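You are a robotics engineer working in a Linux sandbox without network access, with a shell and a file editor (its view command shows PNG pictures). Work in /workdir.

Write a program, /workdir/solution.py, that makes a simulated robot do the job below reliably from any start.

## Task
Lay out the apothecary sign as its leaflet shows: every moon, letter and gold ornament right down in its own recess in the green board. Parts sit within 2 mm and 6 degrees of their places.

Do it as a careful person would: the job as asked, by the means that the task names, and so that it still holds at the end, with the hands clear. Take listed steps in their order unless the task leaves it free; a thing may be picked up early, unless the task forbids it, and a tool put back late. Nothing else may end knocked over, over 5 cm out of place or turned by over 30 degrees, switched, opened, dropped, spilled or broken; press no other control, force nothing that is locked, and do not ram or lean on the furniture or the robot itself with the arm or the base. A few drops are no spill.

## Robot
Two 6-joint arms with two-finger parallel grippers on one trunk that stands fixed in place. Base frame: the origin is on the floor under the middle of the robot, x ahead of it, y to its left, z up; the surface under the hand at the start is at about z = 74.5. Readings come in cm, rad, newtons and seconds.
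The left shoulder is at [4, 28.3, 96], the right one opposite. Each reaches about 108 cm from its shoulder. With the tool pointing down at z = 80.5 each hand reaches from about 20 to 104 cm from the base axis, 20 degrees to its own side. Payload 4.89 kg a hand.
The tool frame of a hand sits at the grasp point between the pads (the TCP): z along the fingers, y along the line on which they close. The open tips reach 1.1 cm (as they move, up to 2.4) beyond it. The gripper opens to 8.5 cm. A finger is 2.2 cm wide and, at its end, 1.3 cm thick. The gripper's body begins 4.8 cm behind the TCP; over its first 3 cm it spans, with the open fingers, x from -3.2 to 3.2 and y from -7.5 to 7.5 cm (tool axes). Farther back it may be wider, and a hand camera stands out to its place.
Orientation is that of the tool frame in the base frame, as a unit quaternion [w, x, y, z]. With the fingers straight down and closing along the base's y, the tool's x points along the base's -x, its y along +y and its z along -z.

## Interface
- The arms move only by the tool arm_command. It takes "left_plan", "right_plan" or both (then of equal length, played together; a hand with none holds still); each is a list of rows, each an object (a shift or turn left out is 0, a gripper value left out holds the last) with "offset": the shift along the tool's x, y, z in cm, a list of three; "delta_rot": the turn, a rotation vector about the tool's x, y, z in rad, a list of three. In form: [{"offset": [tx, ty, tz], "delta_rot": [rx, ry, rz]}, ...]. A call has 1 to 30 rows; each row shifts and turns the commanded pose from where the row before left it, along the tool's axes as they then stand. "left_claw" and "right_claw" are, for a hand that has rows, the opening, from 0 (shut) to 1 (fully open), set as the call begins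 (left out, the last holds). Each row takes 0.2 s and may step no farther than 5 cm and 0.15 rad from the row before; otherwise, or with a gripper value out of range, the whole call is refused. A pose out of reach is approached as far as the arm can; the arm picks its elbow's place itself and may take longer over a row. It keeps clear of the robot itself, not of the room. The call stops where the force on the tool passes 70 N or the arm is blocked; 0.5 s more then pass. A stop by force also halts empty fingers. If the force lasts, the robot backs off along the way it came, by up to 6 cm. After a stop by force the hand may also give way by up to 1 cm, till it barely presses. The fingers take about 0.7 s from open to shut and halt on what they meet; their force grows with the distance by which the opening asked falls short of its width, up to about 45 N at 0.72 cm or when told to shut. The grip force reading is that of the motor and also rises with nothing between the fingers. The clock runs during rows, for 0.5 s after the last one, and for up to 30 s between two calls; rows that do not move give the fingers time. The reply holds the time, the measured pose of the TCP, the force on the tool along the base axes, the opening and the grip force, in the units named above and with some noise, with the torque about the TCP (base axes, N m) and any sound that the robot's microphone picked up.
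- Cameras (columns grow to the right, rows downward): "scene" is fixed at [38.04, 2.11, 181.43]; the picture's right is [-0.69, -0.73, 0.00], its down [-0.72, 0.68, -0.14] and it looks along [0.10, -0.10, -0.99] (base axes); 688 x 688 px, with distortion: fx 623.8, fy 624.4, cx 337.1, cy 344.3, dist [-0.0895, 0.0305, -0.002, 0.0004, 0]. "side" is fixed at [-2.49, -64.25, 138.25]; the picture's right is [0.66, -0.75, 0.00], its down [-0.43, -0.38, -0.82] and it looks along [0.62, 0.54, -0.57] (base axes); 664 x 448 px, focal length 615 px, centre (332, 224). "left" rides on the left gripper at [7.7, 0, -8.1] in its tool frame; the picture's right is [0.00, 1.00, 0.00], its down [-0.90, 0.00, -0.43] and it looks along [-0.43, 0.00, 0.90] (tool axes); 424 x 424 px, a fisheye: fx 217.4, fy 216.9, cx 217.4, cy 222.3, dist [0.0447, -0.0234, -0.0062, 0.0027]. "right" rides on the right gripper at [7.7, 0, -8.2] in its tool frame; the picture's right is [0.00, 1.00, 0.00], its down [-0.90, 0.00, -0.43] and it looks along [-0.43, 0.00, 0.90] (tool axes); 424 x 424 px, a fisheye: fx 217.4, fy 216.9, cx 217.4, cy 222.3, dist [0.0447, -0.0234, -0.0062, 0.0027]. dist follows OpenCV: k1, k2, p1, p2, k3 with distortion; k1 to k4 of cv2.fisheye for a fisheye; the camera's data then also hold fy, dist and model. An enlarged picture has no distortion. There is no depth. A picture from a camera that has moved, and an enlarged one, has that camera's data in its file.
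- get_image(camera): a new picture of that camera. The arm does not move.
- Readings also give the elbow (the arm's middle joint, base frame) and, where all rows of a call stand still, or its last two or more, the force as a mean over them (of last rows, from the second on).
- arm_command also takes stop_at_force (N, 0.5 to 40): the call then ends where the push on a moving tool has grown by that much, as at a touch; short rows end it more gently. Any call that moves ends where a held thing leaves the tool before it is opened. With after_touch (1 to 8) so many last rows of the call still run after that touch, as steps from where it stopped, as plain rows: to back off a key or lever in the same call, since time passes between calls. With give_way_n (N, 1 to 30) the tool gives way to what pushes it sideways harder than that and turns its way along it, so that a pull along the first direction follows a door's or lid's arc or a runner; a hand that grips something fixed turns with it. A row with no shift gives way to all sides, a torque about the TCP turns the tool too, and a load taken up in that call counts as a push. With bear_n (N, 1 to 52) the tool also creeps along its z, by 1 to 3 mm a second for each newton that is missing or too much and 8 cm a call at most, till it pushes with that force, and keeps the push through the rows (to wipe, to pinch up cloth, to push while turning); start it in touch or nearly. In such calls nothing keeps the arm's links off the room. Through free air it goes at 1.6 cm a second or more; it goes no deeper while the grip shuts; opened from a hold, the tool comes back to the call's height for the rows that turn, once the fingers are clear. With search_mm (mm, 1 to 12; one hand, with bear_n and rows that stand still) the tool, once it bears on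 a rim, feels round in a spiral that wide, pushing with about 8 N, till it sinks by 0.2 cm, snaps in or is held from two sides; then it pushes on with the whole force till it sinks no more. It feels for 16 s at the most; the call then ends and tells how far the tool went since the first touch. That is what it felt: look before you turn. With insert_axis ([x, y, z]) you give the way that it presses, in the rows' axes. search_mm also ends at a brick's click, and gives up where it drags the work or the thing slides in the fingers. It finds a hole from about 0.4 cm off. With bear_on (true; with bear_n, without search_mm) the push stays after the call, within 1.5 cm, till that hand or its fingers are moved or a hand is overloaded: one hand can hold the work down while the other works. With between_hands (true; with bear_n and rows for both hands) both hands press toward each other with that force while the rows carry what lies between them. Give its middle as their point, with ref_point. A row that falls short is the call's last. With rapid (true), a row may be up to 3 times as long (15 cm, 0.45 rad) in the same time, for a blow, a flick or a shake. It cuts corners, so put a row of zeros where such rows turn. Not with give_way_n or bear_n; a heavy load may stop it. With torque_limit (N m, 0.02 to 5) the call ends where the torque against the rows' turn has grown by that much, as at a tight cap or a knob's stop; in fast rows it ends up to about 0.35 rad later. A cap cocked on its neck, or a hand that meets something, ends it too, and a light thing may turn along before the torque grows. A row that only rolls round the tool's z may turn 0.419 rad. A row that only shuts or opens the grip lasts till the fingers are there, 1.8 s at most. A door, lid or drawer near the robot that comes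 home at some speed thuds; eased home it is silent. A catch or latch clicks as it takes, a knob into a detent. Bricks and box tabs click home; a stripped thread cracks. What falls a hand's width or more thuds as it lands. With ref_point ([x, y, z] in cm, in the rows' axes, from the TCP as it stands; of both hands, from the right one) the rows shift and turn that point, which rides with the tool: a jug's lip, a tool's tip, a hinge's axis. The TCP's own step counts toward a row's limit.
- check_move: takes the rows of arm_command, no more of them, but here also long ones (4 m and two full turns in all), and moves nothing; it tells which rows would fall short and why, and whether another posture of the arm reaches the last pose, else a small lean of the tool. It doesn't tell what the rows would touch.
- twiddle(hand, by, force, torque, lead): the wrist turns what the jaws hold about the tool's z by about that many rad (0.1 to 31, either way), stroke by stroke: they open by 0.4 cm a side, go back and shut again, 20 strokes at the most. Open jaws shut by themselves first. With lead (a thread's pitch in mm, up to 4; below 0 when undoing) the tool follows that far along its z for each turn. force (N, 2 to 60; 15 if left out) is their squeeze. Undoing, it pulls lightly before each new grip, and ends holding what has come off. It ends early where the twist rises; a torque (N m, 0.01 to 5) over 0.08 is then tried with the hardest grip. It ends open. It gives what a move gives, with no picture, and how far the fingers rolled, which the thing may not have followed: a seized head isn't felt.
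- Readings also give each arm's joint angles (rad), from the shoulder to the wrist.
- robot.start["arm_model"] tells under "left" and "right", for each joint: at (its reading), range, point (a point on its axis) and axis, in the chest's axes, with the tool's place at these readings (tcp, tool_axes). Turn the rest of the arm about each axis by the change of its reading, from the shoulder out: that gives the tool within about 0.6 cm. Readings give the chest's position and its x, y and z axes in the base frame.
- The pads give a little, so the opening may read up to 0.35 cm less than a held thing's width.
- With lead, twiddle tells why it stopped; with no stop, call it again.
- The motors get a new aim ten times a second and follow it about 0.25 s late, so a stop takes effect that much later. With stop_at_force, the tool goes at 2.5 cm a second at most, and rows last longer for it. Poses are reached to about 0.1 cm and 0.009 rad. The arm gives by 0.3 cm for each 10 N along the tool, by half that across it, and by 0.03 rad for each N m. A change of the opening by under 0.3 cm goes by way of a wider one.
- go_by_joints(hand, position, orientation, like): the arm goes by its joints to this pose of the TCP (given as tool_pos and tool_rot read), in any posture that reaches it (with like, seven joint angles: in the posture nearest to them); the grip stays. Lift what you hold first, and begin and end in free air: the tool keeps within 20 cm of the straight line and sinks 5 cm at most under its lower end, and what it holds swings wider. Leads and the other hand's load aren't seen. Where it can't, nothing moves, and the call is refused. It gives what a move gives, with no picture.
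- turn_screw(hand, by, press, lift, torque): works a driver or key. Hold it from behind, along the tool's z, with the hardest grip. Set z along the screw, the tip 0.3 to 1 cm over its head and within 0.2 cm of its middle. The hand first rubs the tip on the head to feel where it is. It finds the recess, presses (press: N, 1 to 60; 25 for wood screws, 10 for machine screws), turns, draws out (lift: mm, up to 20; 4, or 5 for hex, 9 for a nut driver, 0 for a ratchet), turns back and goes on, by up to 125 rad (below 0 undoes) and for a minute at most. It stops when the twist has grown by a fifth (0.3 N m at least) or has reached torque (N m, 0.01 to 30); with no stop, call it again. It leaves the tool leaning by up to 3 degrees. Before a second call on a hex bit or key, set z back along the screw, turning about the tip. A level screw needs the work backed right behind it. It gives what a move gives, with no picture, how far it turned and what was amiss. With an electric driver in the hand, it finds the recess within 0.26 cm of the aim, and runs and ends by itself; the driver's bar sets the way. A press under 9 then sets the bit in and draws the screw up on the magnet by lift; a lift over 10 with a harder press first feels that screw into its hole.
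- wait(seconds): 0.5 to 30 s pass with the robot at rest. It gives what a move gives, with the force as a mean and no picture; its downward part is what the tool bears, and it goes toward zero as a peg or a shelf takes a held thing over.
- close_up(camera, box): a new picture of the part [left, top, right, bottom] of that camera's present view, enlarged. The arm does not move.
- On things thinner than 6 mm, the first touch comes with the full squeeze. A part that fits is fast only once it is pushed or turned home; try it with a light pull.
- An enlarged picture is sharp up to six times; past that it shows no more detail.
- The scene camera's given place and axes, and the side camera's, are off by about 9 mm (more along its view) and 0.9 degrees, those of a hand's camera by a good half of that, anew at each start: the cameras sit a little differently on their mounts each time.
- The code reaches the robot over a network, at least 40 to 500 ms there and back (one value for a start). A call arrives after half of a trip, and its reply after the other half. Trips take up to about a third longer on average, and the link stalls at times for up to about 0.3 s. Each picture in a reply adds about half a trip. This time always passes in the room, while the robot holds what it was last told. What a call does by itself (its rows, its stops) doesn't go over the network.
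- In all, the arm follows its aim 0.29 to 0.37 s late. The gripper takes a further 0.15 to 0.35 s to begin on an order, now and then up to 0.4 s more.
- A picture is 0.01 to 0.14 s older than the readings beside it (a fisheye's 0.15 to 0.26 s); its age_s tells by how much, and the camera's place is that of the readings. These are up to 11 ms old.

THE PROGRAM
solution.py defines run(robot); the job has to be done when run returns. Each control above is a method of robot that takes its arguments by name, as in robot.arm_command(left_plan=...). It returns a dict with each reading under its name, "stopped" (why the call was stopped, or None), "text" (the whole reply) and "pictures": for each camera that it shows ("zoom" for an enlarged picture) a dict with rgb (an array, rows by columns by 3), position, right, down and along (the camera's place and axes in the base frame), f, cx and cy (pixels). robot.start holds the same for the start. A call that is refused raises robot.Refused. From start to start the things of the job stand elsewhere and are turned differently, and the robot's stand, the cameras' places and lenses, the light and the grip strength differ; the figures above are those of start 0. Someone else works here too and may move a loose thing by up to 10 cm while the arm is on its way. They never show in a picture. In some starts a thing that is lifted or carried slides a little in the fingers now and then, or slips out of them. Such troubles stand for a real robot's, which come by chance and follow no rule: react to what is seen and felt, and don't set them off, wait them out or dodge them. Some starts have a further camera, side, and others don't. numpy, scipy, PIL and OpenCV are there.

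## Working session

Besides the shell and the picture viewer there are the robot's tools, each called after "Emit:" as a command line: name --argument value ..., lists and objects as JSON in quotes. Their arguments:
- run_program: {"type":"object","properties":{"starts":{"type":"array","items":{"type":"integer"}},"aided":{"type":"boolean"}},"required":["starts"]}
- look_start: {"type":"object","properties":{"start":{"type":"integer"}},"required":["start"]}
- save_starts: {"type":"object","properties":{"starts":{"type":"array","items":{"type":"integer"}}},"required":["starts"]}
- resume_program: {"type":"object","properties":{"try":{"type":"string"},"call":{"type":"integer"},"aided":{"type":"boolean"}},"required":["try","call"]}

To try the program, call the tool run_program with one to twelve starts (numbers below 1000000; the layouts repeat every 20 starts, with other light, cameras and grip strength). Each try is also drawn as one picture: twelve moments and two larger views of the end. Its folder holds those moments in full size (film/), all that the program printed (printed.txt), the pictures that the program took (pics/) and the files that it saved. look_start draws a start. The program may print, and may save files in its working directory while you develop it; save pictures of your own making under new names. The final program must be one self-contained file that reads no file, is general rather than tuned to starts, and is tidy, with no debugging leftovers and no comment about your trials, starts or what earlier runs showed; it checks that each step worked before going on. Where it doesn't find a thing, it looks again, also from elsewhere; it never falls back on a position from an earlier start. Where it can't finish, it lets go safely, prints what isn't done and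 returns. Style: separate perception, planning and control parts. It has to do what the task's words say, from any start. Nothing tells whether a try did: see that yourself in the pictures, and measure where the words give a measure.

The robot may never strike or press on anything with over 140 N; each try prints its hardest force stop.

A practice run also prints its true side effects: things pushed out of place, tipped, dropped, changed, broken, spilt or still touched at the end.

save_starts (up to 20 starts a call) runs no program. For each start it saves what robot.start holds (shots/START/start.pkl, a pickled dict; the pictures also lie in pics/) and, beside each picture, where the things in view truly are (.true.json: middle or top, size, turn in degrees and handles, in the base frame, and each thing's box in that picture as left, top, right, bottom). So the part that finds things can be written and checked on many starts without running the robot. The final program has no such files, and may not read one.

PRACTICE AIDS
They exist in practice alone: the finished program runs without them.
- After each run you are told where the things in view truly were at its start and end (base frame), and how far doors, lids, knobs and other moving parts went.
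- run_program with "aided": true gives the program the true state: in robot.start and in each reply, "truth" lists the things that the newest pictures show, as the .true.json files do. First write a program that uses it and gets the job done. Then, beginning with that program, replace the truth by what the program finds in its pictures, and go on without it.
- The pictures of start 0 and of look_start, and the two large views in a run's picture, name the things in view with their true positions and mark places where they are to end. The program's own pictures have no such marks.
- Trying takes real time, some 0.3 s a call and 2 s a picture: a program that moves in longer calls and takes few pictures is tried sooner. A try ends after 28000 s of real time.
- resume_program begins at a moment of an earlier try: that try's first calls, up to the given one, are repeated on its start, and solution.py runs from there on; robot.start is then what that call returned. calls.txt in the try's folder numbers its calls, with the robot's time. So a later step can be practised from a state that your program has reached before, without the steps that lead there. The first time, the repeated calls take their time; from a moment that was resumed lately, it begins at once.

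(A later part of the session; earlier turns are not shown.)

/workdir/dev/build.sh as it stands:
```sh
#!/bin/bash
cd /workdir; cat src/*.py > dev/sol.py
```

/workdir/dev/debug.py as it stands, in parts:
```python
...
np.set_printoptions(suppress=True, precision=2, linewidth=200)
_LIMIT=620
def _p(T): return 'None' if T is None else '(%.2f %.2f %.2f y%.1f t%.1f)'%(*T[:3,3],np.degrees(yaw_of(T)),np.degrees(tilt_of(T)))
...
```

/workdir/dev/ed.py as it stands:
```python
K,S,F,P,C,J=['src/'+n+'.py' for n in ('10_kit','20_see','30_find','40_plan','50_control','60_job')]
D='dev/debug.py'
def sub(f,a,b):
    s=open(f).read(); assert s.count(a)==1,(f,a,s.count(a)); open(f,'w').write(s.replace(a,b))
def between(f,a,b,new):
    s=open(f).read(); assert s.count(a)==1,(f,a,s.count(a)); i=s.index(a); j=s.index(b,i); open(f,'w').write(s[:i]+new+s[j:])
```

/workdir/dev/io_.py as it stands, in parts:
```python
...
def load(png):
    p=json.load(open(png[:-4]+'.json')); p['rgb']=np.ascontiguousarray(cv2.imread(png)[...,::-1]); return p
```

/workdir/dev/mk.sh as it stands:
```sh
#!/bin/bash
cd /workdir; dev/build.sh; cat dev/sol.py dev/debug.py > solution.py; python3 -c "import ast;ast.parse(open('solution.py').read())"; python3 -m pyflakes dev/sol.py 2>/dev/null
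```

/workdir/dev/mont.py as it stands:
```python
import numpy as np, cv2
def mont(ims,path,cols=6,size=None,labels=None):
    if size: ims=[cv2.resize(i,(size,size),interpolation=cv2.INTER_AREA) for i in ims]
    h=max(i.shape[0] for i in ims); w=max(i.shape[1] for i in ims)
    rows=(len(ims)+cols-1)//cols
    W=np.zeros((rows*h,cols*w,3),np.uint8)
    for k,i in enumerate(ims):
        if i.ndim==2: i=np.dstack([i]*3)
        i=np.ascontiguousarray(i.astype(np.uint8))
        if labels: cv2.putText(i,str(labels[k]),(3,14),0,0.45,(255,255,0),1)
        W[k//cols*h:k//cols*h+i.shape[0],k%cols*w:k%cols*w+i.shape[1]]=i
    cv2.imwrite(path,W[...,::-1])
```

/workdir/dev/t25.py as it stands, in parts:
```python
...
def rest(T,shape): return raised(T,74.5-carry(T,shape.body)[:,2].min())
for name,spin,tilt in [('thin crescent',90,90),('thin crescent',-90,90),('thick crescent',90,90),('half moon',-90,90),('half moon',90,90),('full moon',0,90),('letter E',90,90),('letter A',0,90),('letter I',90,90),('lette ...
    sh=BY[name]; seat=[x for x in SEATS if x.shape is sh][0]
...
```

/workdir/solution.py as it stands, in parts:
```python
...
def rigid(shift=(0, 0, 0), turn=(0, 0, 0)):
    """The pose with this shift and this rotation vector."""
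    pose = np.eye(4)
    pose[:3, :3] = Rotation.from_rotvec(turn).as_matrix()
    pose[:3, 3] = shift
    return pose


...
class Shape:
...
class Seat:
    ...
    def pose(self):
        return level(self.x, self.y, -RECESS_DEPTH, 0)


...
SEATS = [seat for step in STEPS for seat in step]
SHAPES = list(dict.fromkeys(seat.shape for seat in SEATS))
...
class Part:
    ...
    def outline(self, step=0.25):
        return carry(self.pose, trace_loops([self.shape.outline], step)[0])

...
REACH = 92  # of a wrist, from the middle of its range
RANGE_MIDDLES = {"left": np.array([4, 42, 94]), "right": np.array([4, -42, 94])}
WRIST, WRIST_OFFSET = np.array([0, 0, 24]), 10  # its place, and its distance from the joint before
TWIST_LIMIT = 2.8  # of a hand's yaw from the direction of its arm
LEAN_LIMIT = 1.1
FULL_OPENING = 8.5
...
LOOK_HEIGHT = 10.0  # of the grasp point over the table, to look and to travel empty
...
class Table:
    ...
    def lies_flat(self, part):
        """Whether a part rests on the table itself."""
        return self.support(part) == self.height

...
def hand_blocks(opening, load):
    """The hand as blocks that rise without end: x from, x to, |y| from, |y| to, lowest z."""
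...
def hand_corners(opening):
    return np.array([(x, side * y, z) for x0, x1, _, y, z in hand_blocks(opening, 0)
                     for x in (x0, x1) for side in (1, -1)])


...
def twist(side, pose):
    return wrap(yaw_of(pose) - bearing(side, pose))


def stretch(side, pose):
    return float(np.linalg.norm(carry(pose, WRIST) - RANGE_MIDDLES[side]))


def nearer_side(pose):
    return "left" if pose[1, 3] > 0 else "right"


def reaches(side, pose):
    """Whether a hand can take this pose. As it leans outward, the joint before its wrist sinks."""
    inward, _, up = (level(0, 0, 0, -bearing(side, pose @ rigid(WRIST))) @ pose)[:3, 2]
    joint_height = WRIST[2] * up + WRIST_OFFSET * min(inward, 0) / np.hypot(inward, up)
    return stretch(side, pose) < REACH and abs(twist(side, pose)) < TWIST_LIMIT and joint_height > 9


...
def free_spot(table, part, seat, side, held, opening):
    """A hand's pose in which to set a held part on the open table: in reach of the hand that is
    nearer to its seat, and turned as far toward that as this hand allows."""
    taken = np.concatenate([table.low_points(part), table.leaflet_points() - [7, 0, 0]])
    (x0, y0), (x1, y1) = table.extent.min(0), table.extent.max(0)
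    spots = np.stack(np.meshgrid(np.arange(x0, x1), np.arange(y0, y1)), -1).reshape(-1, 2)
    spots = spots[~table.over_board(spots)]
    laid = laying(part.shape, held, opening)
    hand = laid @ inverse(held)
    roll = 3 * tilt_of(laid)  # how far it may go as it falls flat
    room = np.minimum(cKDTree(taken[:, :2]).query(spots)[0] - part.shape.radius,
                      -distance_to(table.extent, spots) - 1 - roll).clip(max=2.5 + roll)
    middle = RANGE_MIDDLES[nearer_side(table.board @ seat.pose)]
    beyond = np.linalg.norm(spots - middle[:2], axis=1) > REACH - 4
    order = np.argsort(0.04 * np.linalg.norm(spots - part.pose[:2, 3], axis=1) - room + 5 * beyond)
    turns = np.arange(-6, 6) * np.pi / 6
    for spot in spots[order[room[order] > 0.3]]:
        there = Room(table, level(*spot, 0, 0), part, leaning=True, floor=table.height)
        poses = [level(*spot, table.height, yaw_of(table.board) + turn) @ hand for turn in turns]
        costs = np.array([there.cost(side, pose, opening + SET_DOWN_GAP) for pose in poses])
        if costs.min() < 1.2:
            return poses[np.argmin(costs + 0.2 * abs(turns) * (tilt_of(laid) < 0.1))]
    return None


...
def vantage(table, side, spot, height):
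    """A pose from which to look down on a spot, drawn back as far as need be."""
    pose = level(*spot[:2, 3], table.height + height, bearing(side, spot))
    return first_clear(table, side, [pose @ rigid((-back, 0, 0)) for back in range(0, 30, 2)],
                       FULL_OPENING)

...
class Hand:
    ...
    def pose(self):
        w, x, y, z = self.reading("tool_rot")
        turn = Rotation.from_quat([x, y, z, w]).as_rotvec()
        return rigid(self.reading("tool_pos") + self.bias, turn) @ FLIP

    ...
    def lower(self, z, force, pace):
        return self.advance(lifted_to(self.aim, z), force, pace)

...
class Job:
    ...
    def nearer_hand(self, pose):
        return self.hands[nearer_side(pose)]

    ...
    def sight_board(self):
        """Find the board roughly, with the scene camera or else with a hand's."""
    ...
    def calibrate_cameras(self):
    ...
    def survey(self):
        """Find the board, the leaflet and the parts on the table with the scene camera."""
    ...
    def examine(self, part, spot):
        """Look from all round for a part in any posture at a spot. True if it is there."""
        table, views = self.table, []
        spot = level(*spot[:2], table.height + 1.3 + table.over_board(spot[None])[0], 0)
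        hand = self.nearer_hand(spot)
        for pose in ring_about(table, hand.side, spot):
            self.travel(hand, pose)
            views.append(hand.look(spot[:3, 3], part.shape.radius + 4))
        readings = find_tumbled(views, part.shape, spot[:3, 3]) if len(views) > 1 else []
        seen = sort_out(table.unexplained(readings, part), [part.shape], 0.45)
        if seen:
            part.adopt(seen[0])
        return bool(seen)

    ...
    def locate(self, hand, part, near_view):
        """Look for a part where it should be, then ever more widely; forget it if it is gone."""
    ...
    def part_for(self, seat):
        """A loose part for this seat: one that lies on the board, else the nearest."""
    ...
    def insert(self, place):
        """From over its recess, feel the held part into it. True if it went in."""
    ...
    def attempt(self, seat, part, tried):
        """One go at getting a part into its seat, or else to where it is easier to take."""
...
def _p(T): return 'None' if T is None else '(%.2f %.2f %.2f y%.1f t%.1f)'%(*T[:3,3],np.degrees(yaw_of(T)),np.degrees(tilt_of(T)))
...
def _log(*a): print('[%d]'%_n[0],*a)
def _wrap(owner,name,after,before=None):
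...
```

View /tmp/m.png

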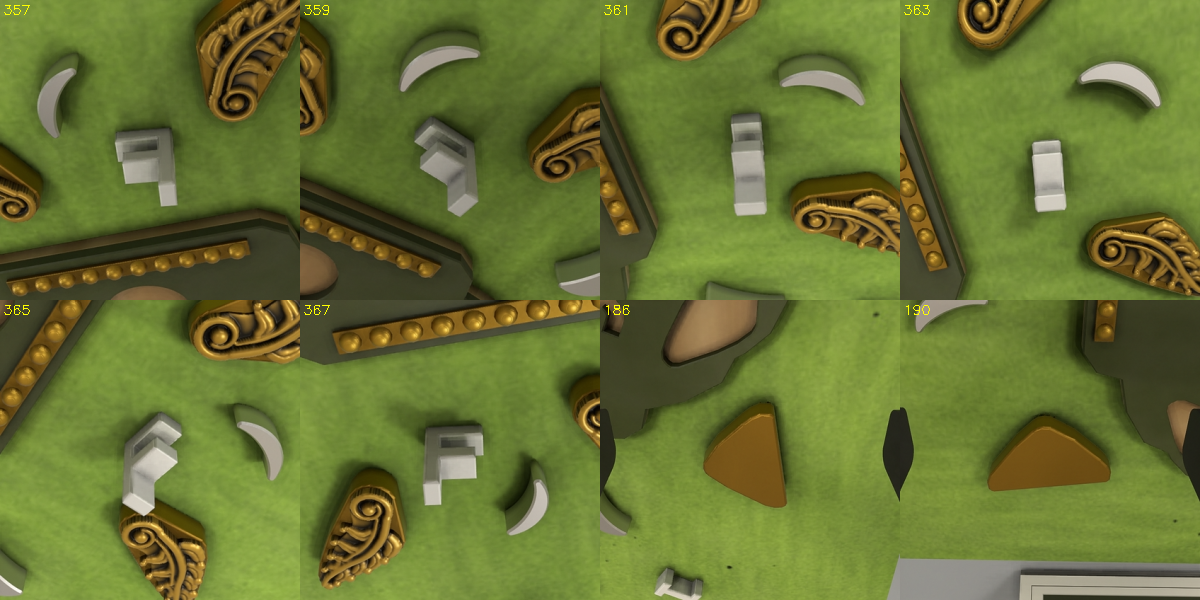

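```bash
cd /workdir && python3 - <<'E'
import sys; sys.path.insert(0,'dev')
from ed import *
sub(J,"[part.shape], 0.45)","[part.shape], 0.35)")
sub(P,"LEAN_LIMIT = 1.1","LEAN_LIMIT = 1.23")
sub(P,"""    return np.array([(x, side * y, z) for x0, x1, _, y, z in hand_blocks(opening, 0)
                     for x in (x0, x1) for side in (1, -1)])
""","""    blocks = [*hand_blocks(opening, 0), [-11.5, 11.5, 0, 11.5, WRIST[2]]]  # with the arm's end
    return np.array([(x, side * y, z) for x0, x1, _, y, z in blocks
                     for x in (x0, x1) for side in (1, -1)])
""")
sub(P,"""    return stretch(side, pose) < REACH and abs(twist(side, pose)) < TWIST_LIMIT and joint_height > 9
""","""    return (stretch(side, pose) < REACH and abs(twist(side, pose)) < TWIST_LIMIT
            and joint_height > 7.5)
""")
sub(P,"""    middle = RANGE_MIDDLES[nearer_side(table.board @ seat.pose)]
""","""    middle = RANGE_MIDDLES[side if roll > 0.3 else nearer_side(table.board @ seat.pose)]
""")
sub(P,"""in reach of the hand that is
    nearer to its seat, and turned as far toward that as this hand allows.""","""if it comes to lie level,
    in reach of the hand nearer to its seat, and turned as far toward that as this hand allows.""")
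E
cat > dev/flip.py <<'E'

# ---- flips handed letters with the program's own means (as their mirror images), then back
_LIMIT=1200
def _tru(k):
    k=k.lower().replace('left ','')
    return [(x['centre'],x['yaw'],x['tilt']) for x in _S.get('truth') or [] if x['name'].endswith(k) or k in x['name'] and 'letter' not in k and k!='crescent']
_wrap(Job,'locate',lambda r,j,h,p,v:_log('  TRUTH',_tru(p.shape.name),'found',r and _p(p.pose@rigid((0,0,.65)))))
def _swap(j,seat,new):
    old=seat.shape; seat.shape=new; SHAPES[SHAPES.index(old)]=new
    for p in j.table.loose:
        if p.shape is old: p.shape=new; p.pose=p.pose@rigid((0,0,1.3),(0,np.pi,0))
def _right(j,seat):
    t=j.table; tried=[]
    for k in range(6):
        part=j.part_for(seat)
        if part is None: _log('GONE'); return
        if j.locate(j.nearer_hand(part.pose),part,vantage(t,nearer_side(part.pose),part.pose,LOOK_HEIGHT)):
            if t.lies_flat(part): _log('RIGHTED',part.shape.name,k); return True
            _loc=Job.locate; Job.locate=lambda *a:True
            j.attempt(seat,part,tried); Job.locate=_loc
def _do(j):
    j.sight_board(); j.calibrate_cameras(); j.survey(); t=j.table
    for i in CASES:
        seat=SEATS[i]; true=seat.shape
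        _swap(j,seat,Shape(true.name,true.outline[::-1]*[-1,1],[h[::-1]*[-1,1] for h in true.holes],handed=True))
        _right(j,seat); _swap(j,seat,true)
        if i==CASES[0]: _right(j,seat)
Job.do=_do
E
dev/mk.sh; sed "s/CASES/[6,10,12]/" dev/flip.py >> solution.py; timeout 500 python3 dev/t25.py 2>&1 | tail -30
```

```text
thin crescent      90  90 0.7s 0.0s left w3.62 m-0.45 s-5.24 pick (62.94 24.79 77.54 y-67.1 t35.6) put (59.14 26.00 77.20 y0.0 t42.1) rest 12 over 29 low -0.30
thin crescent     -90  90 0.3s 0.0s left w1.30 m-2.32 s-6.93 pick (62.25 26.40 77.35 y22.9 t0.0) put (58.07 21.88 77.45 y30.0 t12.8) rest 77 over -33 low 0.03
thick crescent     90  90 0.6s 0.0s left w4.28 m-0.40 s-5.15 pick (62.92 24.83 77.67 y-67.1 t35.6) put (59.35 26.00 77.20 y0.0 t42.1) rest 12 over 45 low -0.28
half moon         -90  90 0.7s 0.0s left w1.30 m-0.22 s-4.83 pick (62.25 26.40 78.34 y22.9 t0.0) put (56.84 23.67 77.86 y60.0 t41.6) rest 48 over 7 low 0.05
half moon          90  90 0.4s 0.0s left w1.30 m0.18 s-4.44 pick (62.25 26.40 78.34 y22.9 t0.0) put (56.84 23.67 77.86 y60.0 t41.6) rest 48 over 14 low 0.05
full moon           0  90 1.3s 0.1s left w1.30 m0.52 s-4.10 pick (62.25 26.40 80.04 y22.9 t0.0) put (59.10 24.10 78.19 y60.0 t51.3) rest 39 over 35 low -0.28
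letter E           90  90 0.6s 0.0s left w3.30 m0.37 s-4.44 pick (62.94 24.77 77.46 y-67.1 t35.6) put (59.85 26.00 77.20 y0.0 t42.1) rest 12 over 46 low -0.30
letter A            0  90 0.5s 0.0s left w1.30 m0.52 s-4.09 pick (62.25 26.40 78.94 y22.9 t0.0) put (58.58 23.82 77.99 y60.0 t48.1) rest 42 over 25 low 0.03
letter I           90  90 0.9s 0.1s left w3.30 m0.30 s-4.51 pick (62.94 24.77 77.51 y-67.1 t35.6) put (59.41 26.00 77.21 y0.0 t42.1) rest 12 over 40 low -0.30
letter S            0 180 4.6s 0.0s left w3.26 m-1.24 s-5.88 pick (61.16 26.13 77.28 y44.9 t34.4) put (58.13 23.69 76.59 y86.6 t67.3) rest 78 over -12 low -0.30
letter R            0 180 2.4s 0.0s left w2.40 m-0.74 s-6.00 pick (62.57 25.39 77.34 y112.9 t34.4) put (57.90 23.93 77.44 y90.0 t70.5) rest 75 over -5 low 0.09
letter F            0 180 1.6s 0.0s left w3.30 m-1.16 s-6.05 pick (60.06 26.18 77.28 y22.9 t34.4) put (58.00 23.97 77.44 y90.0 t70.5) rest 75 over -7 low 0.07
gold crest          0 180 0.8s 0.0s left w4.80 m-0.08 s-4.65 pick (61.07 26.42 77.34 y26.9 t34.4) put (59.68 24.61 78.76 y104.7 t70.5) rest 75 over 6 low -0.30
left gold scroll    0 180 0.8s 0.0s left w3.43 m-0.22 s-4.74 pick (61.00 26.67 77.50 y-13.1 t34.4) put (57.22 24.82 78.08 y100.6 t70.5) rest 75 over 5 low -0.30
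gold crest          0  90 0.1s 0.0s left w1.31 m0.52 s-4.10 pick (62.25 26.45 80.63 y22.9 t0.0) put (54.71 27.27 78.40 y30.0 t54.5) rest 36 over 38 low -0.16
letter S            0  30 10.5s 0.0s left w2.40 m0.00 s-4.58 pick (61.62 27.33 78.87 y-55.5 t8.6) put (60.77 27.16 77.17 y-76.0 t34.4) rest 0 over 68 low -0.17
letter R           40  50 1.0s 0.0s left w2.40 m0.48 s-4.05 pick (61.18 25.58 78.77 y-44.7 t31.7) put (59.65 25.90 77.37 y-0.0 t42.1) rest 12 over 58 low -0.30
```

Emit:
run_program --starts '[0]' --aided true

```text
start 0: the program ran to its end; ended at 625 s after 238 calls; force stops 0; side effects: none; picture: runs/019_start0/film.png
truly, at the start (base frame, cm): recessed sign board middle [61.2, -7.5, 75.2], turned -90.0 degrees; full moon middle [46.1, 30.1, 75.1], turned 55.0 degrees; gibbous moon middle [44.1, -37.6, 75.1], turned 88.0 degrees; half moon middle [56.3, -47.7, 75.1], turned -46.0 degrees; thick crescent moon middle [47.0, 14.4, 75.1], turned -65.0 degrees; crescent moon middle [58.6, -32.5, 75.1], turned 25.0 degrees; thin crescent moon middle [54.1, 19.8, 75.1], turned -30.0 degrees; sign letter a middle [70.6, 20.7, 75.1], turned 7.0 degrees; sign letter f middle [60.2, 14.0, 75.1], turned -81.0 degrees; sign letter a middle [54.0, -40.8, 75.1], turned 32.0 degrees; sign letter e middle [55.8, 29.9, 75.1], turned -9.0 degrees; sign letter r middle [46.3, 22.9, 75.1], turned -178.0 degrees; sign letter i middle [63.0, -41.2, 75.1], turned 57.0 degrees; sign letter e middle [51.9, -29.1, 75.1], turned -154.0 degrees; sign letter s middle [50.0, -35.0, 75.1], turned -64.0 degrees; gold scroll middle [72.9, -36.6, 75.2], turned -162.0 degrees
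truly, at the end (base frame, cm): recessed sign board middle [61.2, -7.5, 75.2], turned -90.0 degrees; full moon middle [46.1, 30.1, 75.1], turned 55.0 degrees; gibbous moon middle [44.1, -37.6, 75.1], turned 88.0 degrees; half moon middle [56.3, -47.7, 75.1], turned -46.0 degrees; thick crescent moon middle [47.0, 14.4, 75.1], turned -65.0 degrees; crescent moon middle [58.6, -32.5, 75.1], turned 25.0 degrees; thin crescent moon middle [54.1, 19.8, 75.1], turned -30.0 degrees; sign letter a middle [70.6, 20.7, 75.1], turned 7.0 degrees; sign letter f middle [50.0, 24.2, 75.1], turned -48.0 degrees; sign letter a middle [54.0, -40.8, 75.1], turned 32.0 degrees; sign letter e middle [55.8, 29.9, 75.1], turned -9.0 degrees; sign letter r middle [67.8, 13.4, 75.1], turned 29.0 degrees; sign letter i middle [63.0, -41.2, 75.1], turned 57.0 degrees; sign letter e middle [51.9, -29.1, 75.1], turned -154.0 degrees; sign letter s middle [66.9, -29.8, 75.1], turned -155.0 degrees; gold scroll middle [72.9, -36.7, 75.2], turned -162.0 degrees
s.
Not done: the letter E is not in its recess.
Not done: the letter F is not in its recess.
Not done: the letter A is not in its recess.
Not done: the gold crest is not in its recess.
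Not done: the left gold scroll is not in its recess.
Not done: the right gold scroll is not in its recess.
cpu 140
...................................................................................................
...................................................................................................
...................................................................................................
...................................................................................................
...................................................................................................
...................................................................................................
...................................................................................................
...................................................................................................
...................................................................................................
...................................................................................................
...................................................................................................
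...................................................................................................
...................................................................................................
...................................................................................................
...................................................................................................
...................................................................................................
...................................................................................................
...................................................................................................
...................................................................................................
...................................................................................................
...................................................................................................
...................................................................................................
```

```bash
cd /workdir; grep -v '^\.\.\.\|CAM\|Not done' runs/019_start0/printed.txt | tail -n +12 | cut -c1-210
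```

```text
[43] SURVEY 17 []
[47]   measure right letter S (50.00 -35.00 75.82 y115.4 t179.6) d [0.6 0.0 -0.0] l 0.87
[47]   TRUTH [([50.0, -35.0, 75.1], -64.0, 0)] found (50.01 -35.00 75.17 y115.4 t179.6)
[47] PLAN letter S (50.00 -35.00 75.82 y115.4 t179.6) right g(-1.12 -0.47 -1.48 y24.0 t145.6) w3.25 o4.10 m-1.21 s-5.83 ASIDE
[52]   free_spot (64.53 -30.72 76.52 y-24.4 t67.3)
[59]   PUT DOWN
[66]   changes [62.7 -29.2]
[78]   tumbled letter S 6 [ 62.71 -29.23  75.82] (63.36 -29.41 75.71 y48.1 t93.2) 0.66 (63.34 -29.41 75.71 y66.6 t90.7) 0.59 (63.35 -29.39 75.83 y6.7 t88.4) 0.51
[78]   EXAMINE True right letter S [ 62.71 -29.23  75.92] (63.36 -29.41 75.71 y48.1 t93.2)
[78]   LOCATE True right letter S (62.83 -29.89 74.52 y89.8 t0.0) -> (63.36 -29.41 75.71 y48.1 t93.2)
[78]   TRUTH [([62.7, -29.2, 75.7], -106.0, 90)] found (62.73 -29.25 75.67 y48.1 t93.2)
[78] PLAN letter S (63.36 -29.41 75.71 y48.1 t93.2) right g(-2.99 -0.34 0.65 y-83.7 t90.0) w1.30 o2.90 m0.32 s-4.38 ASIDE
[82]   free_spot (65.28 -30.19 77.88 y-81.7 t44.8)
[87]   PUT DOWN
[89]   TRUTH [([67.4, -29.8, 75.1], -177.0, 180)] found (67.40 -29.80 75.17 y3.3 t0.0)
[89] RIGHTED letter S 2
[93]   measure right letter S (67.40 -29.81 75.87 y-176.8 t179.8) d [0.0 -0.0 0.4] l 0.87
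[93]   TRUTH [([67.4, -29.8, 75.1], -177.0, 180)] found (67.40 -29.81 75.22 y-176.8 t179.8)
[93] PLAN letter S (67.40 -29.81 75.87 y-176.8 t179.8) right g(1.12 -0.47 -1.48 y156.0 t145.6) w3.25 o4.02 m-1.20 s-5.87 ASIDE
[97]   free_spot (65.36 -30.97 76.53 y-36.1 t67.3)
[103]   PUT DOWN
[110]   changes [63.2 -30.0]
[122]   tumbled letter S 6 [ 63.16 -29.95  75.82] (63.73 -30.29 75.70 y82.4 t93.0) 0.64 (63.71 -30.30 75.71 y61.9 t90.5) 0.59 (63.71 -30.30 75.71 y60.0 t90.3) 0.58
[122]   EXAMINE True right letter S [ 63.16 -29.95  75.92] (63.73 -30.29 75.70 y82.4 t93.0)
[122]   TRUTH [([63.2, -29.9, 75.7], 57.0, 90)] found (63.19 -29.93 75.67 y82.4 t93.0)
[122] PLAN letter S (63.73 -30.29 75.70 y82.4 t93.0) right g(2.98 -0.33 0.65 y84.0 t90.0) w1.30 o2.90 m0.32 s-4.43 ASIDE
[126]   free_spot (65.39 -30.55 77.88 y-68.7 t44.8)
[131]   PUT DOWN
[133]   TRUTH [([66.9, -29.8, 75.1], -155.0, 0)] found (66.88 -29.84 75.17 y-155.2 t0.0)
[133] RIGHTED letter S 2
[138]   measure left letter R (46.32 22.83 75.88 y1.5 t179.7) d [-0.2 -0.2 0.6] l 0.92
[138]   TRUTH [([46.3, 22.9, 75.1], -178.0, 0)] found (46.32 22.83 75.23 y1.5 t179.7)
[138] PLAN letter R (46.32 22.83 75.88 y1.5 t179.7) left g(0.10 1.70 -1.54 y-90.0 t145.6) w2.40 o3.33 m-0.74 s-5.43 ASIDE
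[142]   free_spot (68.80 11.15 77.17 y-89.9 t67.3)
[149]   PUT DOWN
[156]   changes [68.9 14.2]
[169]   tumbled letter R 6 [68.89 14.22 75.82] (68.87 13.50 76.18 y179.4 t89.9) 0.63 (68.87 13.50 76.18 y179.4 t89.9) 0.63 (68.88 13.49 76.18 y179.6 t90.0) 0.63
[169]   EXAMINE True left letter R [68.89 14.22 75.92] (68.87 13.50 76.18 y179.4 t89.9)
[169]   TRUTH [([68.9, 14.2, 76.2], 0.0, 90)] found (68.88 14.15 76.18 y179.4 t89.9)
[169] PLAN letter R (68.87 13.50 76.18 y179.4 t89.9) left g(0.19 2.79 0.65 y-179.9 t90.0) w1.30 o2.90 m0.52 s-4.29 ASIDE
[173]   free_spot (68.58 11.58 78.01 y29.9 t48.1)
[178]   PUT DOWN
[180]   TRUTH [([67.8, 13.4, 75.1], 29.0, 180)] found (67.76 13.36 75.17 y-152.0 t0.0)
[180] RIGHTED letter R 2
[184]   measure left letter F (60.19 13.94 75.84 y99.1 t179.0) d [0.5 -0.1 0.2] l 0.91
[184]   TRUTH [([60.2, 14.0, 75.1], -81.0, 0)] found (60.18 13.95 75.19 y99.1 t179.0)
[184] PLAN letter F (60.19 13.94 75.84 y99.1 t179.0) left g(1.81 -0.00 -1.48 y180.0 t145.6) w3.30 o4.04 m-1.31 s-6.11 ASIDE
[188]   free_spot (52.90 16.87 76.93 y89.8 t67.3)
[195]   PUT DOWN
[202]   changes [53.9 14.5]
[214]   tumbled letter F 6 [55.57 29.5  75.82] (55.80 29.80 75.84 y170.5 t179.6) 0.81 (55.56 29.20 76.35 y170.8 t89.3) 0.25 (55.78 29.82 75.76 y-149.7 t101.9) 0.16
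[214]   EXAMINE False left letter F [55.57 29.5  75.92] (52.93 15.24 74.52 y90.4 t0.0)
[226]   tumbled letter F 6 [53.89 14.55 75.82] (54.01 15.13 75.36 y0.8 t89.8) 0.60 (54.01 15.13 75.37 y0.6 t90.1) 0.59 (54.01 15.13 75.36 y-0.4 t90.9) 0.57
[226]   EXAMINE True left letter F [53.89 14.55 75.92] (54.01 15.13 75.36 y0.8 t89.8)
[226]   LOCATE True left letter F (52.93 15.24 74.52 y90.4 t0.0) -> (54.01 15.13 75.36 y0.8 t89.8)
[226]   TRUTH [([54.0, 14.6, 75.3], -179.0, 90)] found (54.01 14.48 75.36 y0.8 t89.8)
[226] PLAN letter F (54.01 15.13 75.36 y0.8 t89.8) left g(2.12 2.36 0.65 y-42.0 t90.0) w1.30 o2.90 m0.52 s-4.08 ASIDE
[230]   free_spot (48.12 24.04 77.88 y87.0 t44.8)
[234]   GRIP z-aim -0.9 -> -1.8 w 2.15 [0.0 -0.1 0.2]
[235]   PUT DOWN
[237]   TRUTH [([50.0, 24.2, 75.1], -48.0, 180)] found (49.99 24.12 75.17 y131.8 t0.0)
[237] RIGHTED letter F 2
cpu 140
```

```bash
cd /workdir && rm -rf /tmp/src_v4; cp -r src /tmp/src_v4; sed -i 's/^_LIMIT=620/_LIMIT=1100/' dev/debug.py; dev/mk.sh
```

```text
(no output)
```

Emit:
run_program --starts '[14,7]'

```text
start 14: the program ran to its end; ended at 1011 s after 459 calls; force stops 0; side effects: none; picture: runs/020_start14/film.png
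truly, at the start (base frame, cm): recessed sign board middle [68.3, 6.2, 75.2], turned -102.0 degrees; full moon middle [52.3, 45.8, 75.1], turned -69.0 degrees; gibbous moon middle [49.0, -23.3, 75.1], turned 14.0 degrees; half moon middle [60.3, -32.7, 75.1], turned 177.0 degrees; thick crescent moon middle [52.6, 31.1, 75.1], turned -75.0 degrees; crescent moon middle [64.7, -18.3, 75.1], turned 72.0 degrees; thin crescent moon middle [61.9, 39.6, 75.1], turned 98.0 degrees; sign letter a middle [73.3, 45.2, 75.1], turned -152.0 degrees; sign letter f middle [60.2, 29.9, 75.1], turned -69.0 degrees; sign letter a middle [66.2, -34.4, 75.1], turned -77.0 degrees; sign letter e middle [60.8, 44.7, 75.1], turned -135.0 degrees; sign letter r middle [56.0, 36.0, 75.1], turned -101.0 degrees; sign letter i middle [74.1, -31.1, 75.1], turned -47.0 degrees; sign letter e middle [62.5, -26.5, 75.1], turned -94.0 degrees; sign letter s middle [56.6, -22.4, 75.1], turned -161.0 degrees; gold scroll middle [80.0, -19.3, 75.2], turned 88.0 degrees
truly, at the end (base frame, cm): recessed sign board middle [68.3, 6.2, 75.2], turned -102.0 degrees; full moon middle [64.4, 20.3, 75.7], turned -21.0 degrees; gibbous moon middle [63.9, 15.5, 75.7], turned -102.0 degrees; half moon middle [63.1, 10.3, 75.7], turned -103.0 degrees; thick crescent moon middle [62.1, 5.2, 75.7], turned -102.0 degrees; crescent moon middle [60.7, 0.1, 75.7], turned -101.0 degrees; thin crescent moon middle [59.1, -4.8, 75.7], turned -102.0 degrees; sign letter a middle [69.2, 12.6, 75.7], turned -101.0 degrees; sign letter f middle [69.8, 15.8, 75.7], turned -102.0 degrees; sign letter a middle [72.4, 5.3, 75.7], turned -101.0 degrees; sign letter e middle [68.5, 9.3, 75.7], turned -102.0 degrees;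 sign letter r middle [67.8, 6.1, 75.7], turned -102.0 degrees; sign letter i middle [67.2, 3.2, 75.7], turned 78.0 degrees; sign letter e middle [66.6, 0.4, 75.7], turned -102.0 degrees; sign letter s middle [65.8, -3.3, 75.7], turned -102.0 degrees; gold scroll middle [75.7, 14.6, 75.8], turned -102.0 degrees
0.90/0.6 0.93/0.2 0.91/0.3 0.92/0.6 0.92/0.3 0.92/0.5 0.93/0.4 0.95/0.7 0.91/0.5 0.94/0.5 0.59/1.6 0.73/1.1 0.94/0.9 0.36/2.2
[453]   measure left left gold scroll (75.75 14.68 75.25 y-102.2 t3.8) d [-0.3 0.7 1.4] l 0.73
[457]   touch -0.1 [-0.8 0.3 3.3]
[458]   seated
The sign is laid out.
cpu 106
...................................................................................................
...................................................................................................
...................................................................................................
...................................................................................................
...................................................................................................
...................................................................................................
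...................................................................................................
...................................................................................................
...................................................................................................
...................................................................................................
...................................................................................................
...................................................................................................
...................................................................................................
...................................................................................................
...................................................................................................
...................................................................................................
...................................................................................................
...................................................................................................
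...................................................................................................
...................................................................................................
...................................................................................................
...................................................................................................

start 7: the program ran to its end; ended at 852 s after 433 calls; force stops 0; side effects: none; picture: runs/020_start7/film.png
truly, at the start (base frame, cm): recessed sign board middle [57.1, -11.8, 75.2], turned 1.0 degrees; full moon middle [41.4, 29.8, 75.1], turned -77.0 degrees; gibbous moon middle [51.1, -41.0, 75.1], turned -44.0 degrees; half moon middle [40.9, -37.7, 75.1], turned -170.0 degrees; thick crescent moon middle [47.3, 6.6, 75.1], turned 53.0 degrees; crescent moon middle [51.5, -33.0, 75.1], turned -35.0 degrees; thin crescent moon middle [40.5, 6.4, 75.1], turned -88.0 degrees; sign letter a middle [70.5, 27.2, 75.1], turned -96.0 degrees; sign letter f middle [49.2, 13.0, 75.1], turned -48.0 degrees; sign letter a middle [49.2, -47.9, 75.1], turned -84.0 degrees; sign letter e middle [41.7, 15.3, 75.1], turned -81.0 degrees; sign letter r middle [50.9, 28.4, 75.1], turned -143.0 degrees; sign letter i middle [81.7, -41.6, 75.1], turned -172.0 degrees; sign letter e middle [72.8, -36.5, 75.1], turned 32.0 degrees; sign letter s middle [44.6, -31.7, 75.1], turned -102.0 degrees; gold scroll middle [60.8, -32.8, 75.2], turned 103.0 degrees
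truly, at the end (base frame, cm): recessed sign board middle [57.1, -11.9, 75.2], turned 1.0 degrees; full moon middle [44.2, -18.9, 75.7], turned -106.0 degrees; gibbous moon middle [49.0, -18.3, 75.7], turned 1.0 degrees; half moon middle [54.3, -17.9, 75.7], turned 1.0 degrees; thick crescent moon middle [59.4, -17.8, 75.7], turned 2.0 degrees; crescent moon middle [64.6, -17.9, 75.7], turned 1.0 degrees; thin crescent moon middle [69.9, -18.4, 75.7], turned 2.0 degrees; sign letter a middle [57.0, -7.6, 75.7], turned 1.0 degrees; sign letter f middle [47.4, -12.6, 75.7], turned 2.0 degrees; sign letter a middle [50.6, -12.5, 75.7], turned 1.0 degrees; sign letter e middle [53.9, -12.4, 75.7], turned 1.0 degrees; sign letter r middle [57.3, -12.3, 75.7], turned 1.0 degrees; sign letter i middle [60.2, -12.3, 75.7], turned -179.0 degrees; sign letter e middle [63.0, -12.3, 75.7], turned 1.0 degrees; sign letter s middle [66.9, -12.1, 75.7], turned 2.0 degrees; gold scroll middle [47.1, -6.6, 75.8], turned 2.0 degrees
 75.79 y0.9 t0.0) q0.74
[432] leaflet (77.67 -7.33 74.49 y-90.7 t0.0)
[433] review (57.09 -11.86 75.59 y1.0 t0.0) [] 0.95/0.3 0.96/0.8 0.96/0.8 0.92/0.3 0.94/1.3 0.92/0.7 0.94/0.4 0.93/0.3 0.91/0.5 0.95/0.9 0.90/1.0 0.89/0.6 0.82/1.4 0.52/1.7 0.50/2.0 0.95/0.9 0.92/0.5
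The sign is laid out.
cpu 112
...................................................................................................
...................................................................................................
...................................................................................................
...................................................................................................
...................................................................................................
...................................................................................................
...................................................................................................
...................................................................................................
...................................................................................................
...................................................................................................
...................................................................................................
...................................................................................................
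...................................................................................................
...................................................................................................
...................................................................................................
...................................................................................................
...................................................................................................
...................................................................................................
...................................................................................................
...................................................................................................
...................................................................................................
...................................................................................................
```

```bash
cd /workdir; python3 dev/odd.py '020_*'; grep review runs/020_*/printed.txt; cat > dev/ends.py <<'E'
# last close-up of the whole sign of each run
from rl import *
import glob,os
from mont import mont
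ims=[];lab=[]
for d in sorted(sum([glob.glob('runs/'+a) for a in sys.argv[2:]],[])):
    best=None
    for f in sorted(glob.glob(d+'/pics/*_zoom.json'),key=lambda f:int(os.path.basename(f).split('_')[0])):
        j=json.load(open(f))
        if j['position'][2]>150: best=f
    ims.append(cv2.imread(best[:-5]+'.png')[...,::-1]); lab.append(os.path.basename(d)+' '+os.path.basename(best)[:4])
mont(ims,'/tmp/m.png',min(len(ims),3),int(sys.argv[1]),lab)
E
python3 dev/ends.py 640 '020_*'
```

```text
== runs/020_start14
[65] PLAN gibbous moon (48.97 -23.33 74.51 y13.8 t0.0) right g(-0.00 0.00 2.88 y90.0 t0.0) w3.30 o4.30 m0.74 s-0.71
[78]   GRIP z-aim 1.1 -> 0.1 w 3.69 [0.1 -0.1 -0.1]
[85] PLAN full moon (52.31 45.88 74.51 y0.3 t0.0) left g(-0.00 0.00 2.73 y30.0 t0.0) w4.40 o5.40 m0.64 s-0.54
[98]   GRIP z-aim 0.0 -> -1.1 w 4.79 [0.2 0.1 -0.1]
[104] PLAN thin crescent (61.93 39.73 74.51 y97.9 t0.0) left g(-0.11 0.00 2.99 y-90.0 t0.0) w0.98 o1.98 m0.72 s-3.90 ASIDE
[108]   free_spot (53.27 25.97 77.17 y138.1 t0.4)
[114]   PUT DOWN
[116] PLAN thin crescent (53.21 25.94 74.51 y-131.1 t0.0) left g(-0.11 0.00 2.99 y90.0 t0.0) w0.98 o1.98 m0.72 s-0.54
[123]   board (68.38 6.21 75.61 y-102.1 t0.0) q0.85 n351 d [1.7 -0.5]
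[148]   lower 12 [-0.1 0.2] short 1.6 [-1.7 -0.0 4.3]
[158]   measure right crescent (60.55 0.18 74.90 y-103.0 t4.6) d [-1.5 0.0 -2.1] l 0.82
[161] PLAN thick crescent (52.64 31.13 74.51 y-75.2 t0.0) left g(-0.10 0.00 2.98 y90.0 t0.0) w1.72 o2.72 m0.83 s-0.37
[165]   GRIP z-aim 0.2 -> -0.5 w 1.74 [-0.0 0.1 0.1]
[240] PLAN letter I (74.16 -31.00 74.51 y133.2 t0.0) right g(0.00 0.00 2.88 y180.0 t0.0) w3.30 o4.30 m0.90 s-1.50
[247]   board (68.31 6.20 75.61 y-102.3 t0.0) q0.62 n286 d [-0.3 -0.1]
[253]   lower 12 [0.3 0.0] short -0.1 [-0.8 0.0 2.1]
[299] PLAN letter F (60.21 29.97 74.51 y-68.6 t0.0) left g(-0.90 0.00 2.88 y0.0 t0.0) w3.30 o4.30 m0.51 s-0.91
[312]   GRIP z-aim 0.6 -> -0.5 w 3.61 [-0.0 -0.2 0.1]
[339] PLAN gold crest (83.83 38.00 74.51 y-11.7 t0.0) left g(0.01 0.10 2.90 y-4.0 t0.0) w4.80 o5.80 m-0.15 s-3.02
[359]   touch 0.1 [-0.9 0.5 3.4]
[363] PLAN left gold scroll (80.04 -19.30 74.51 y87.1 t0.0) right g(-0.06 0.63 2.86 y-146.0 t0.0) w3.43 o4.43 m0.78 s-4.04 ASIDE
[367]   GRIP z-aim -0.1 -> -1.1 w 3.44 [0.1 -0.1 0.2]
[367]   free_spot (68.83 -18.19 76.96 y112.2 t0.1)
[373]   PUT DOWN
[393]   measure left left gold scroll (75.68 14.68 75.27 y-102.1 t3.2) d [-0.7 0.0 1.6] l 0.82
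[376] PLAN left gold scroll (68.15 -18.12 74.51 y-101.7 t0.0) left g(-0.06 0.63 2.86 y34.0 t0.0) w3.43 o4.43 m0.78 s-0.91
[396]   touch -0.1 [-0.8 0.1 3.1]
[408]   hold (-0.40 0.73 -2.83 y-146.1 t0.3) l0.90 d [-0.4 1.3] -0.3 w 3.44 17.4
[410]   lower 12 [0.6 -0.1] short 1.4 [-2.9 0.4 2.0]
[411]   lower 12 [-0.2 -0.1] short 2.3 [-1.8 0.6 3.5]
[416]   lower 12 [-0.4 -0.0] short 1.5 [-0.3 -0.8 2.2]
[399] PLAN right gold scroll (71.16 32.88 74.51 y129.6 t0.0) left g(0.09 0.67 2.85 y146.0 t0.0) w3.52 o4.52 m0.66 s-0.92
[422]   GRIP z-aim 1.4 -> 0.1 w 3.86 [0.0 0.1 0.2]
[429]   touch -0.2 [-0.5 0.7 3.9]
[433] review (68.36 6.18 75.61 y-102.2 t0.0) ['letter A', 'left gold scroll'] min l 0.22 max d 2.6
[442]   measure left left gold scroll (75.68 14.65 75.25 y-102.2 t5.2) d [-1.0 0.4 1.5] l 0.72
[445]   touch 0.1 [-0.7 0.2 3.0]
[449] review (68.36 6.18 75.61 y-102.2 t0.0) ['left gold scroll'] min l 0.36 max d 2.2
[453]   measure left left gold scroll (75.75 14.68 75.25 y-102.2 t3.8) d [-0.3 0.7 1.4] l 0.73
[457]   touch -0.1 [-0.8 0.3 3.3]
The sign is laid out.
cpu 106
== runs/020_start7
[45] PLAN half moon (40.86 -37.63 74.49 y-170.0 t0.0) right g(0.00 -0.00 2.96 y90.0 t0.0) w2.20 o3.20 m0.90 s-0.11
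[51]   PICK FAILED w 3.23
[55]   LOCATE True right half moon (40.86 -37.63 74.49 y-170.0 t0.0) -> (43.59 -44.24 74.49 y-167.0 t0.0)
[91]   measure right gibbous moon (49.02 -18.25 75.11 y2.0 t7.7) d [0.7 -0.8 0.2] l 0.90
[74] PLAN gibbous moon (51.09 -40.95 74.49 y-44.5 t0.0) right g(-0.00 0.00 2.88 y90.0 t0.0) w3.30 o4.30 m0.74 s-0.36
[94]   touch -0.4 [-0.8 -0.5 3.6]
[119] PLAN thin crescent (40.49 6.42 74.49 y-87.5 t0.0) right g(-0.11 0.00 2.99 y90.0 t0.0) w0.98 o1.98 m0.72 s-0.65
[123]   GRIP z-aim 1.7 -> 1.9 w 1.02 [0.0 0.0 0.4]
[131]   lower 12 [0.5 0.8] short 1.9 [-1.1 -0.3 2.1]
[137]   GRIP z-aim 2.1 -> 1.0 w 1.28 [0.1 -0.1 0.4]
[141]   measure right thin crescent (69.87 -18.39 75.12 y1.5 t11.5) d [1.7 -1.5 0.2] l 0.80
[144]   touch -0.4 [0.2 -0.0 1.4]
[164]   measure right crescent (64.49 -17.77 74.93 y0.5 t1.6) d [-0.4 0.8 -1.6] l 0.90
[177]   lower 12 [0.5 0.4] short 1.3 [-1.4 -0.3 3.7]
[187]   measure right thick crescent (59.44 -17.77 75.06 y2.2 t3.8) d [0.2 -0.7 -0.3] l 0.85
[189] PLAN letter S (44.58 -31.74 74.49 y-102.4 t0.0) right g(0.01 0.02 2.88 y-24.0 t0.0) w3.25 o4.25 m0.75 s-0.53
[202]   GRIP z-aim 1.2 -> 0.1 w 3.5 [0.1 0.1 0.0]
[247] PLAN letter I (81.74 -41.52 74.49 y8.3 t0.0) right g(0.00 0.00 2.88 y0.0 t0.0) w3.30 o4.30 m0.90 s-1.40
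[251]   GRIP z-aim 0.4 -> -0.4 w 3.27 [-0.0 0.1 0.2]
[257]   hold (-0.09 0.03 -2.84 y-0.0 t0.1) l0.15 d [0.4 0.2] -0.1 w 3.27 26.8
[261]   GRIP z-aim 0.2 -> -0.8 w 3.64 [-0.1 -0.1 0.1]
[268] PLAN letter R (50.89 28.45 74.49 y-143.3 t0.0) left g(0.00 0.00 2.88 y180.0 t0.0) w3.30 o4.30 m0.76 s-0.69
[275]   board (56.95 -11.83 75.59 y1.2 t0.0) q0.59 n309 d [-0.6 -0.8]
[338]   lower 12 [0.7 -0.7] short -0.2 [-3.0 1.0 0.7]
[357]   lower 12 [0.4 -0.9] short 1.5 [-1.0 0.4 2.2]
[367]   measure left gold crest (56.83 -2.17 75.26 y1.0 t1.9) d [0.4 0.1 1.7] l 0.80
[345] PLAN gold crest (78.39 24.41 74.49 y-43.8 t0.0) left g(0.01 0.10 2.90 y-4.0 t0.0) w4.80 o5.80 m-0.15 s-2.81
[370]   touch 0.1 [-0.7 0.1 2.5]
[386]   lower 12 [-0.5 -0.1] short 0.6 [-1.8 -0.1 3.8]
[374] PLAN left gold scroll (60.80 -32.83 74.49 y102.4 t0.0) right g(-0.06 0.63 2.86 y34.0 t0.0) w3.43 o4.43 m0.78 s-0.48
[394]   touch 0.1 [-1.2 -0.3 5.0]
[398] PLAN right gold scroll (60.44 15.88 74.49 y-107.4 t0.0) left g(0.09 0.67 2.85 y-34.0 t0.0) w3.52 o4.52 m0.66 s-0.87
[411]   GRIP z-aim 1.4 -> 1.4 w 3.79 [-0.0 0.2 0.0]
[418]   touch 0.0 [-0.9 0.1 2.7]
[422] review (57.09 -11.86 75.59 y1.0 t0.0) ['thick crescent', 'letter A'] min l 0.51 max d 2.0
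[433] review (57.09 -11.86 75.59 y1.0 t0.0) [] min l 0.50 max d 2.0
The sign is laid out.
cpu 112
runs/020_start14/printed.txt:[433] review (68.36 6.18 75.61 y-102.2 t0.0) ['letter A', 'left gold scroll'] 0.91/0.4 0.95/0.5 0.95/0.4 0.90/0.6 0.92/0.2 0.91/0.3 0.93/0.6 0.92/0.3 0.92/0.5 0.93/0.4 0.95/0.7 0.91/0.5 0.94/0.5 0.94/0.9 0.58/1.6 0.22/2.6 0.73/1.1
runs/020_start14/printed.txt:[449] review (68.36 6.18 75.61 y-102.2 t0.0) ['left gold scroll'] 0.91/0.4 0.95/0.5 0.95/0.4 0.90/0.6 0.93/0.2 0.91/0.3 0.92/0.6 0.92/0.3 0.92/0.5 0.93/0.4 0.95/0.7 0.91/0.5 0.94/0.5 0.59/1.6 0.73/1.1 0.94/0.9 0.36/2.2
runs/020_start7/printed.txt:[422] review (57.09 -11.86 75.59 y1.0 t0.0) ['thick crescent', 'letter A'] 0.95/0.3 0.96/0.8 0.96/0.8 0.92/0.3 0.94/1.3 0.94/0.9 0.92/0.7 0.94/0.4 0.93/0.3 0.91/0.5 0.95/0.9 0.90/1.0 0.89/0.6 0.92/0.5 0.81/1.4 0.52/1.7 0.51/2.0
runs/020_start7/printed.txt:[433] review (57.09 -11.86 75.59 y1.0 t0.0) [] 0.95/0.3 0.96/0.8 0.96/0.8 0.92/0.3 0.94/1.3 0.92/0.7 0.94/0.4 0.93/0.3 0.91/0.5 0.95/0.9 0.90/1.0 0.89/0.6 0.82/1.4 0.52/1.7 0.50/2.0 0.95/0.9 0.92/0.5
```

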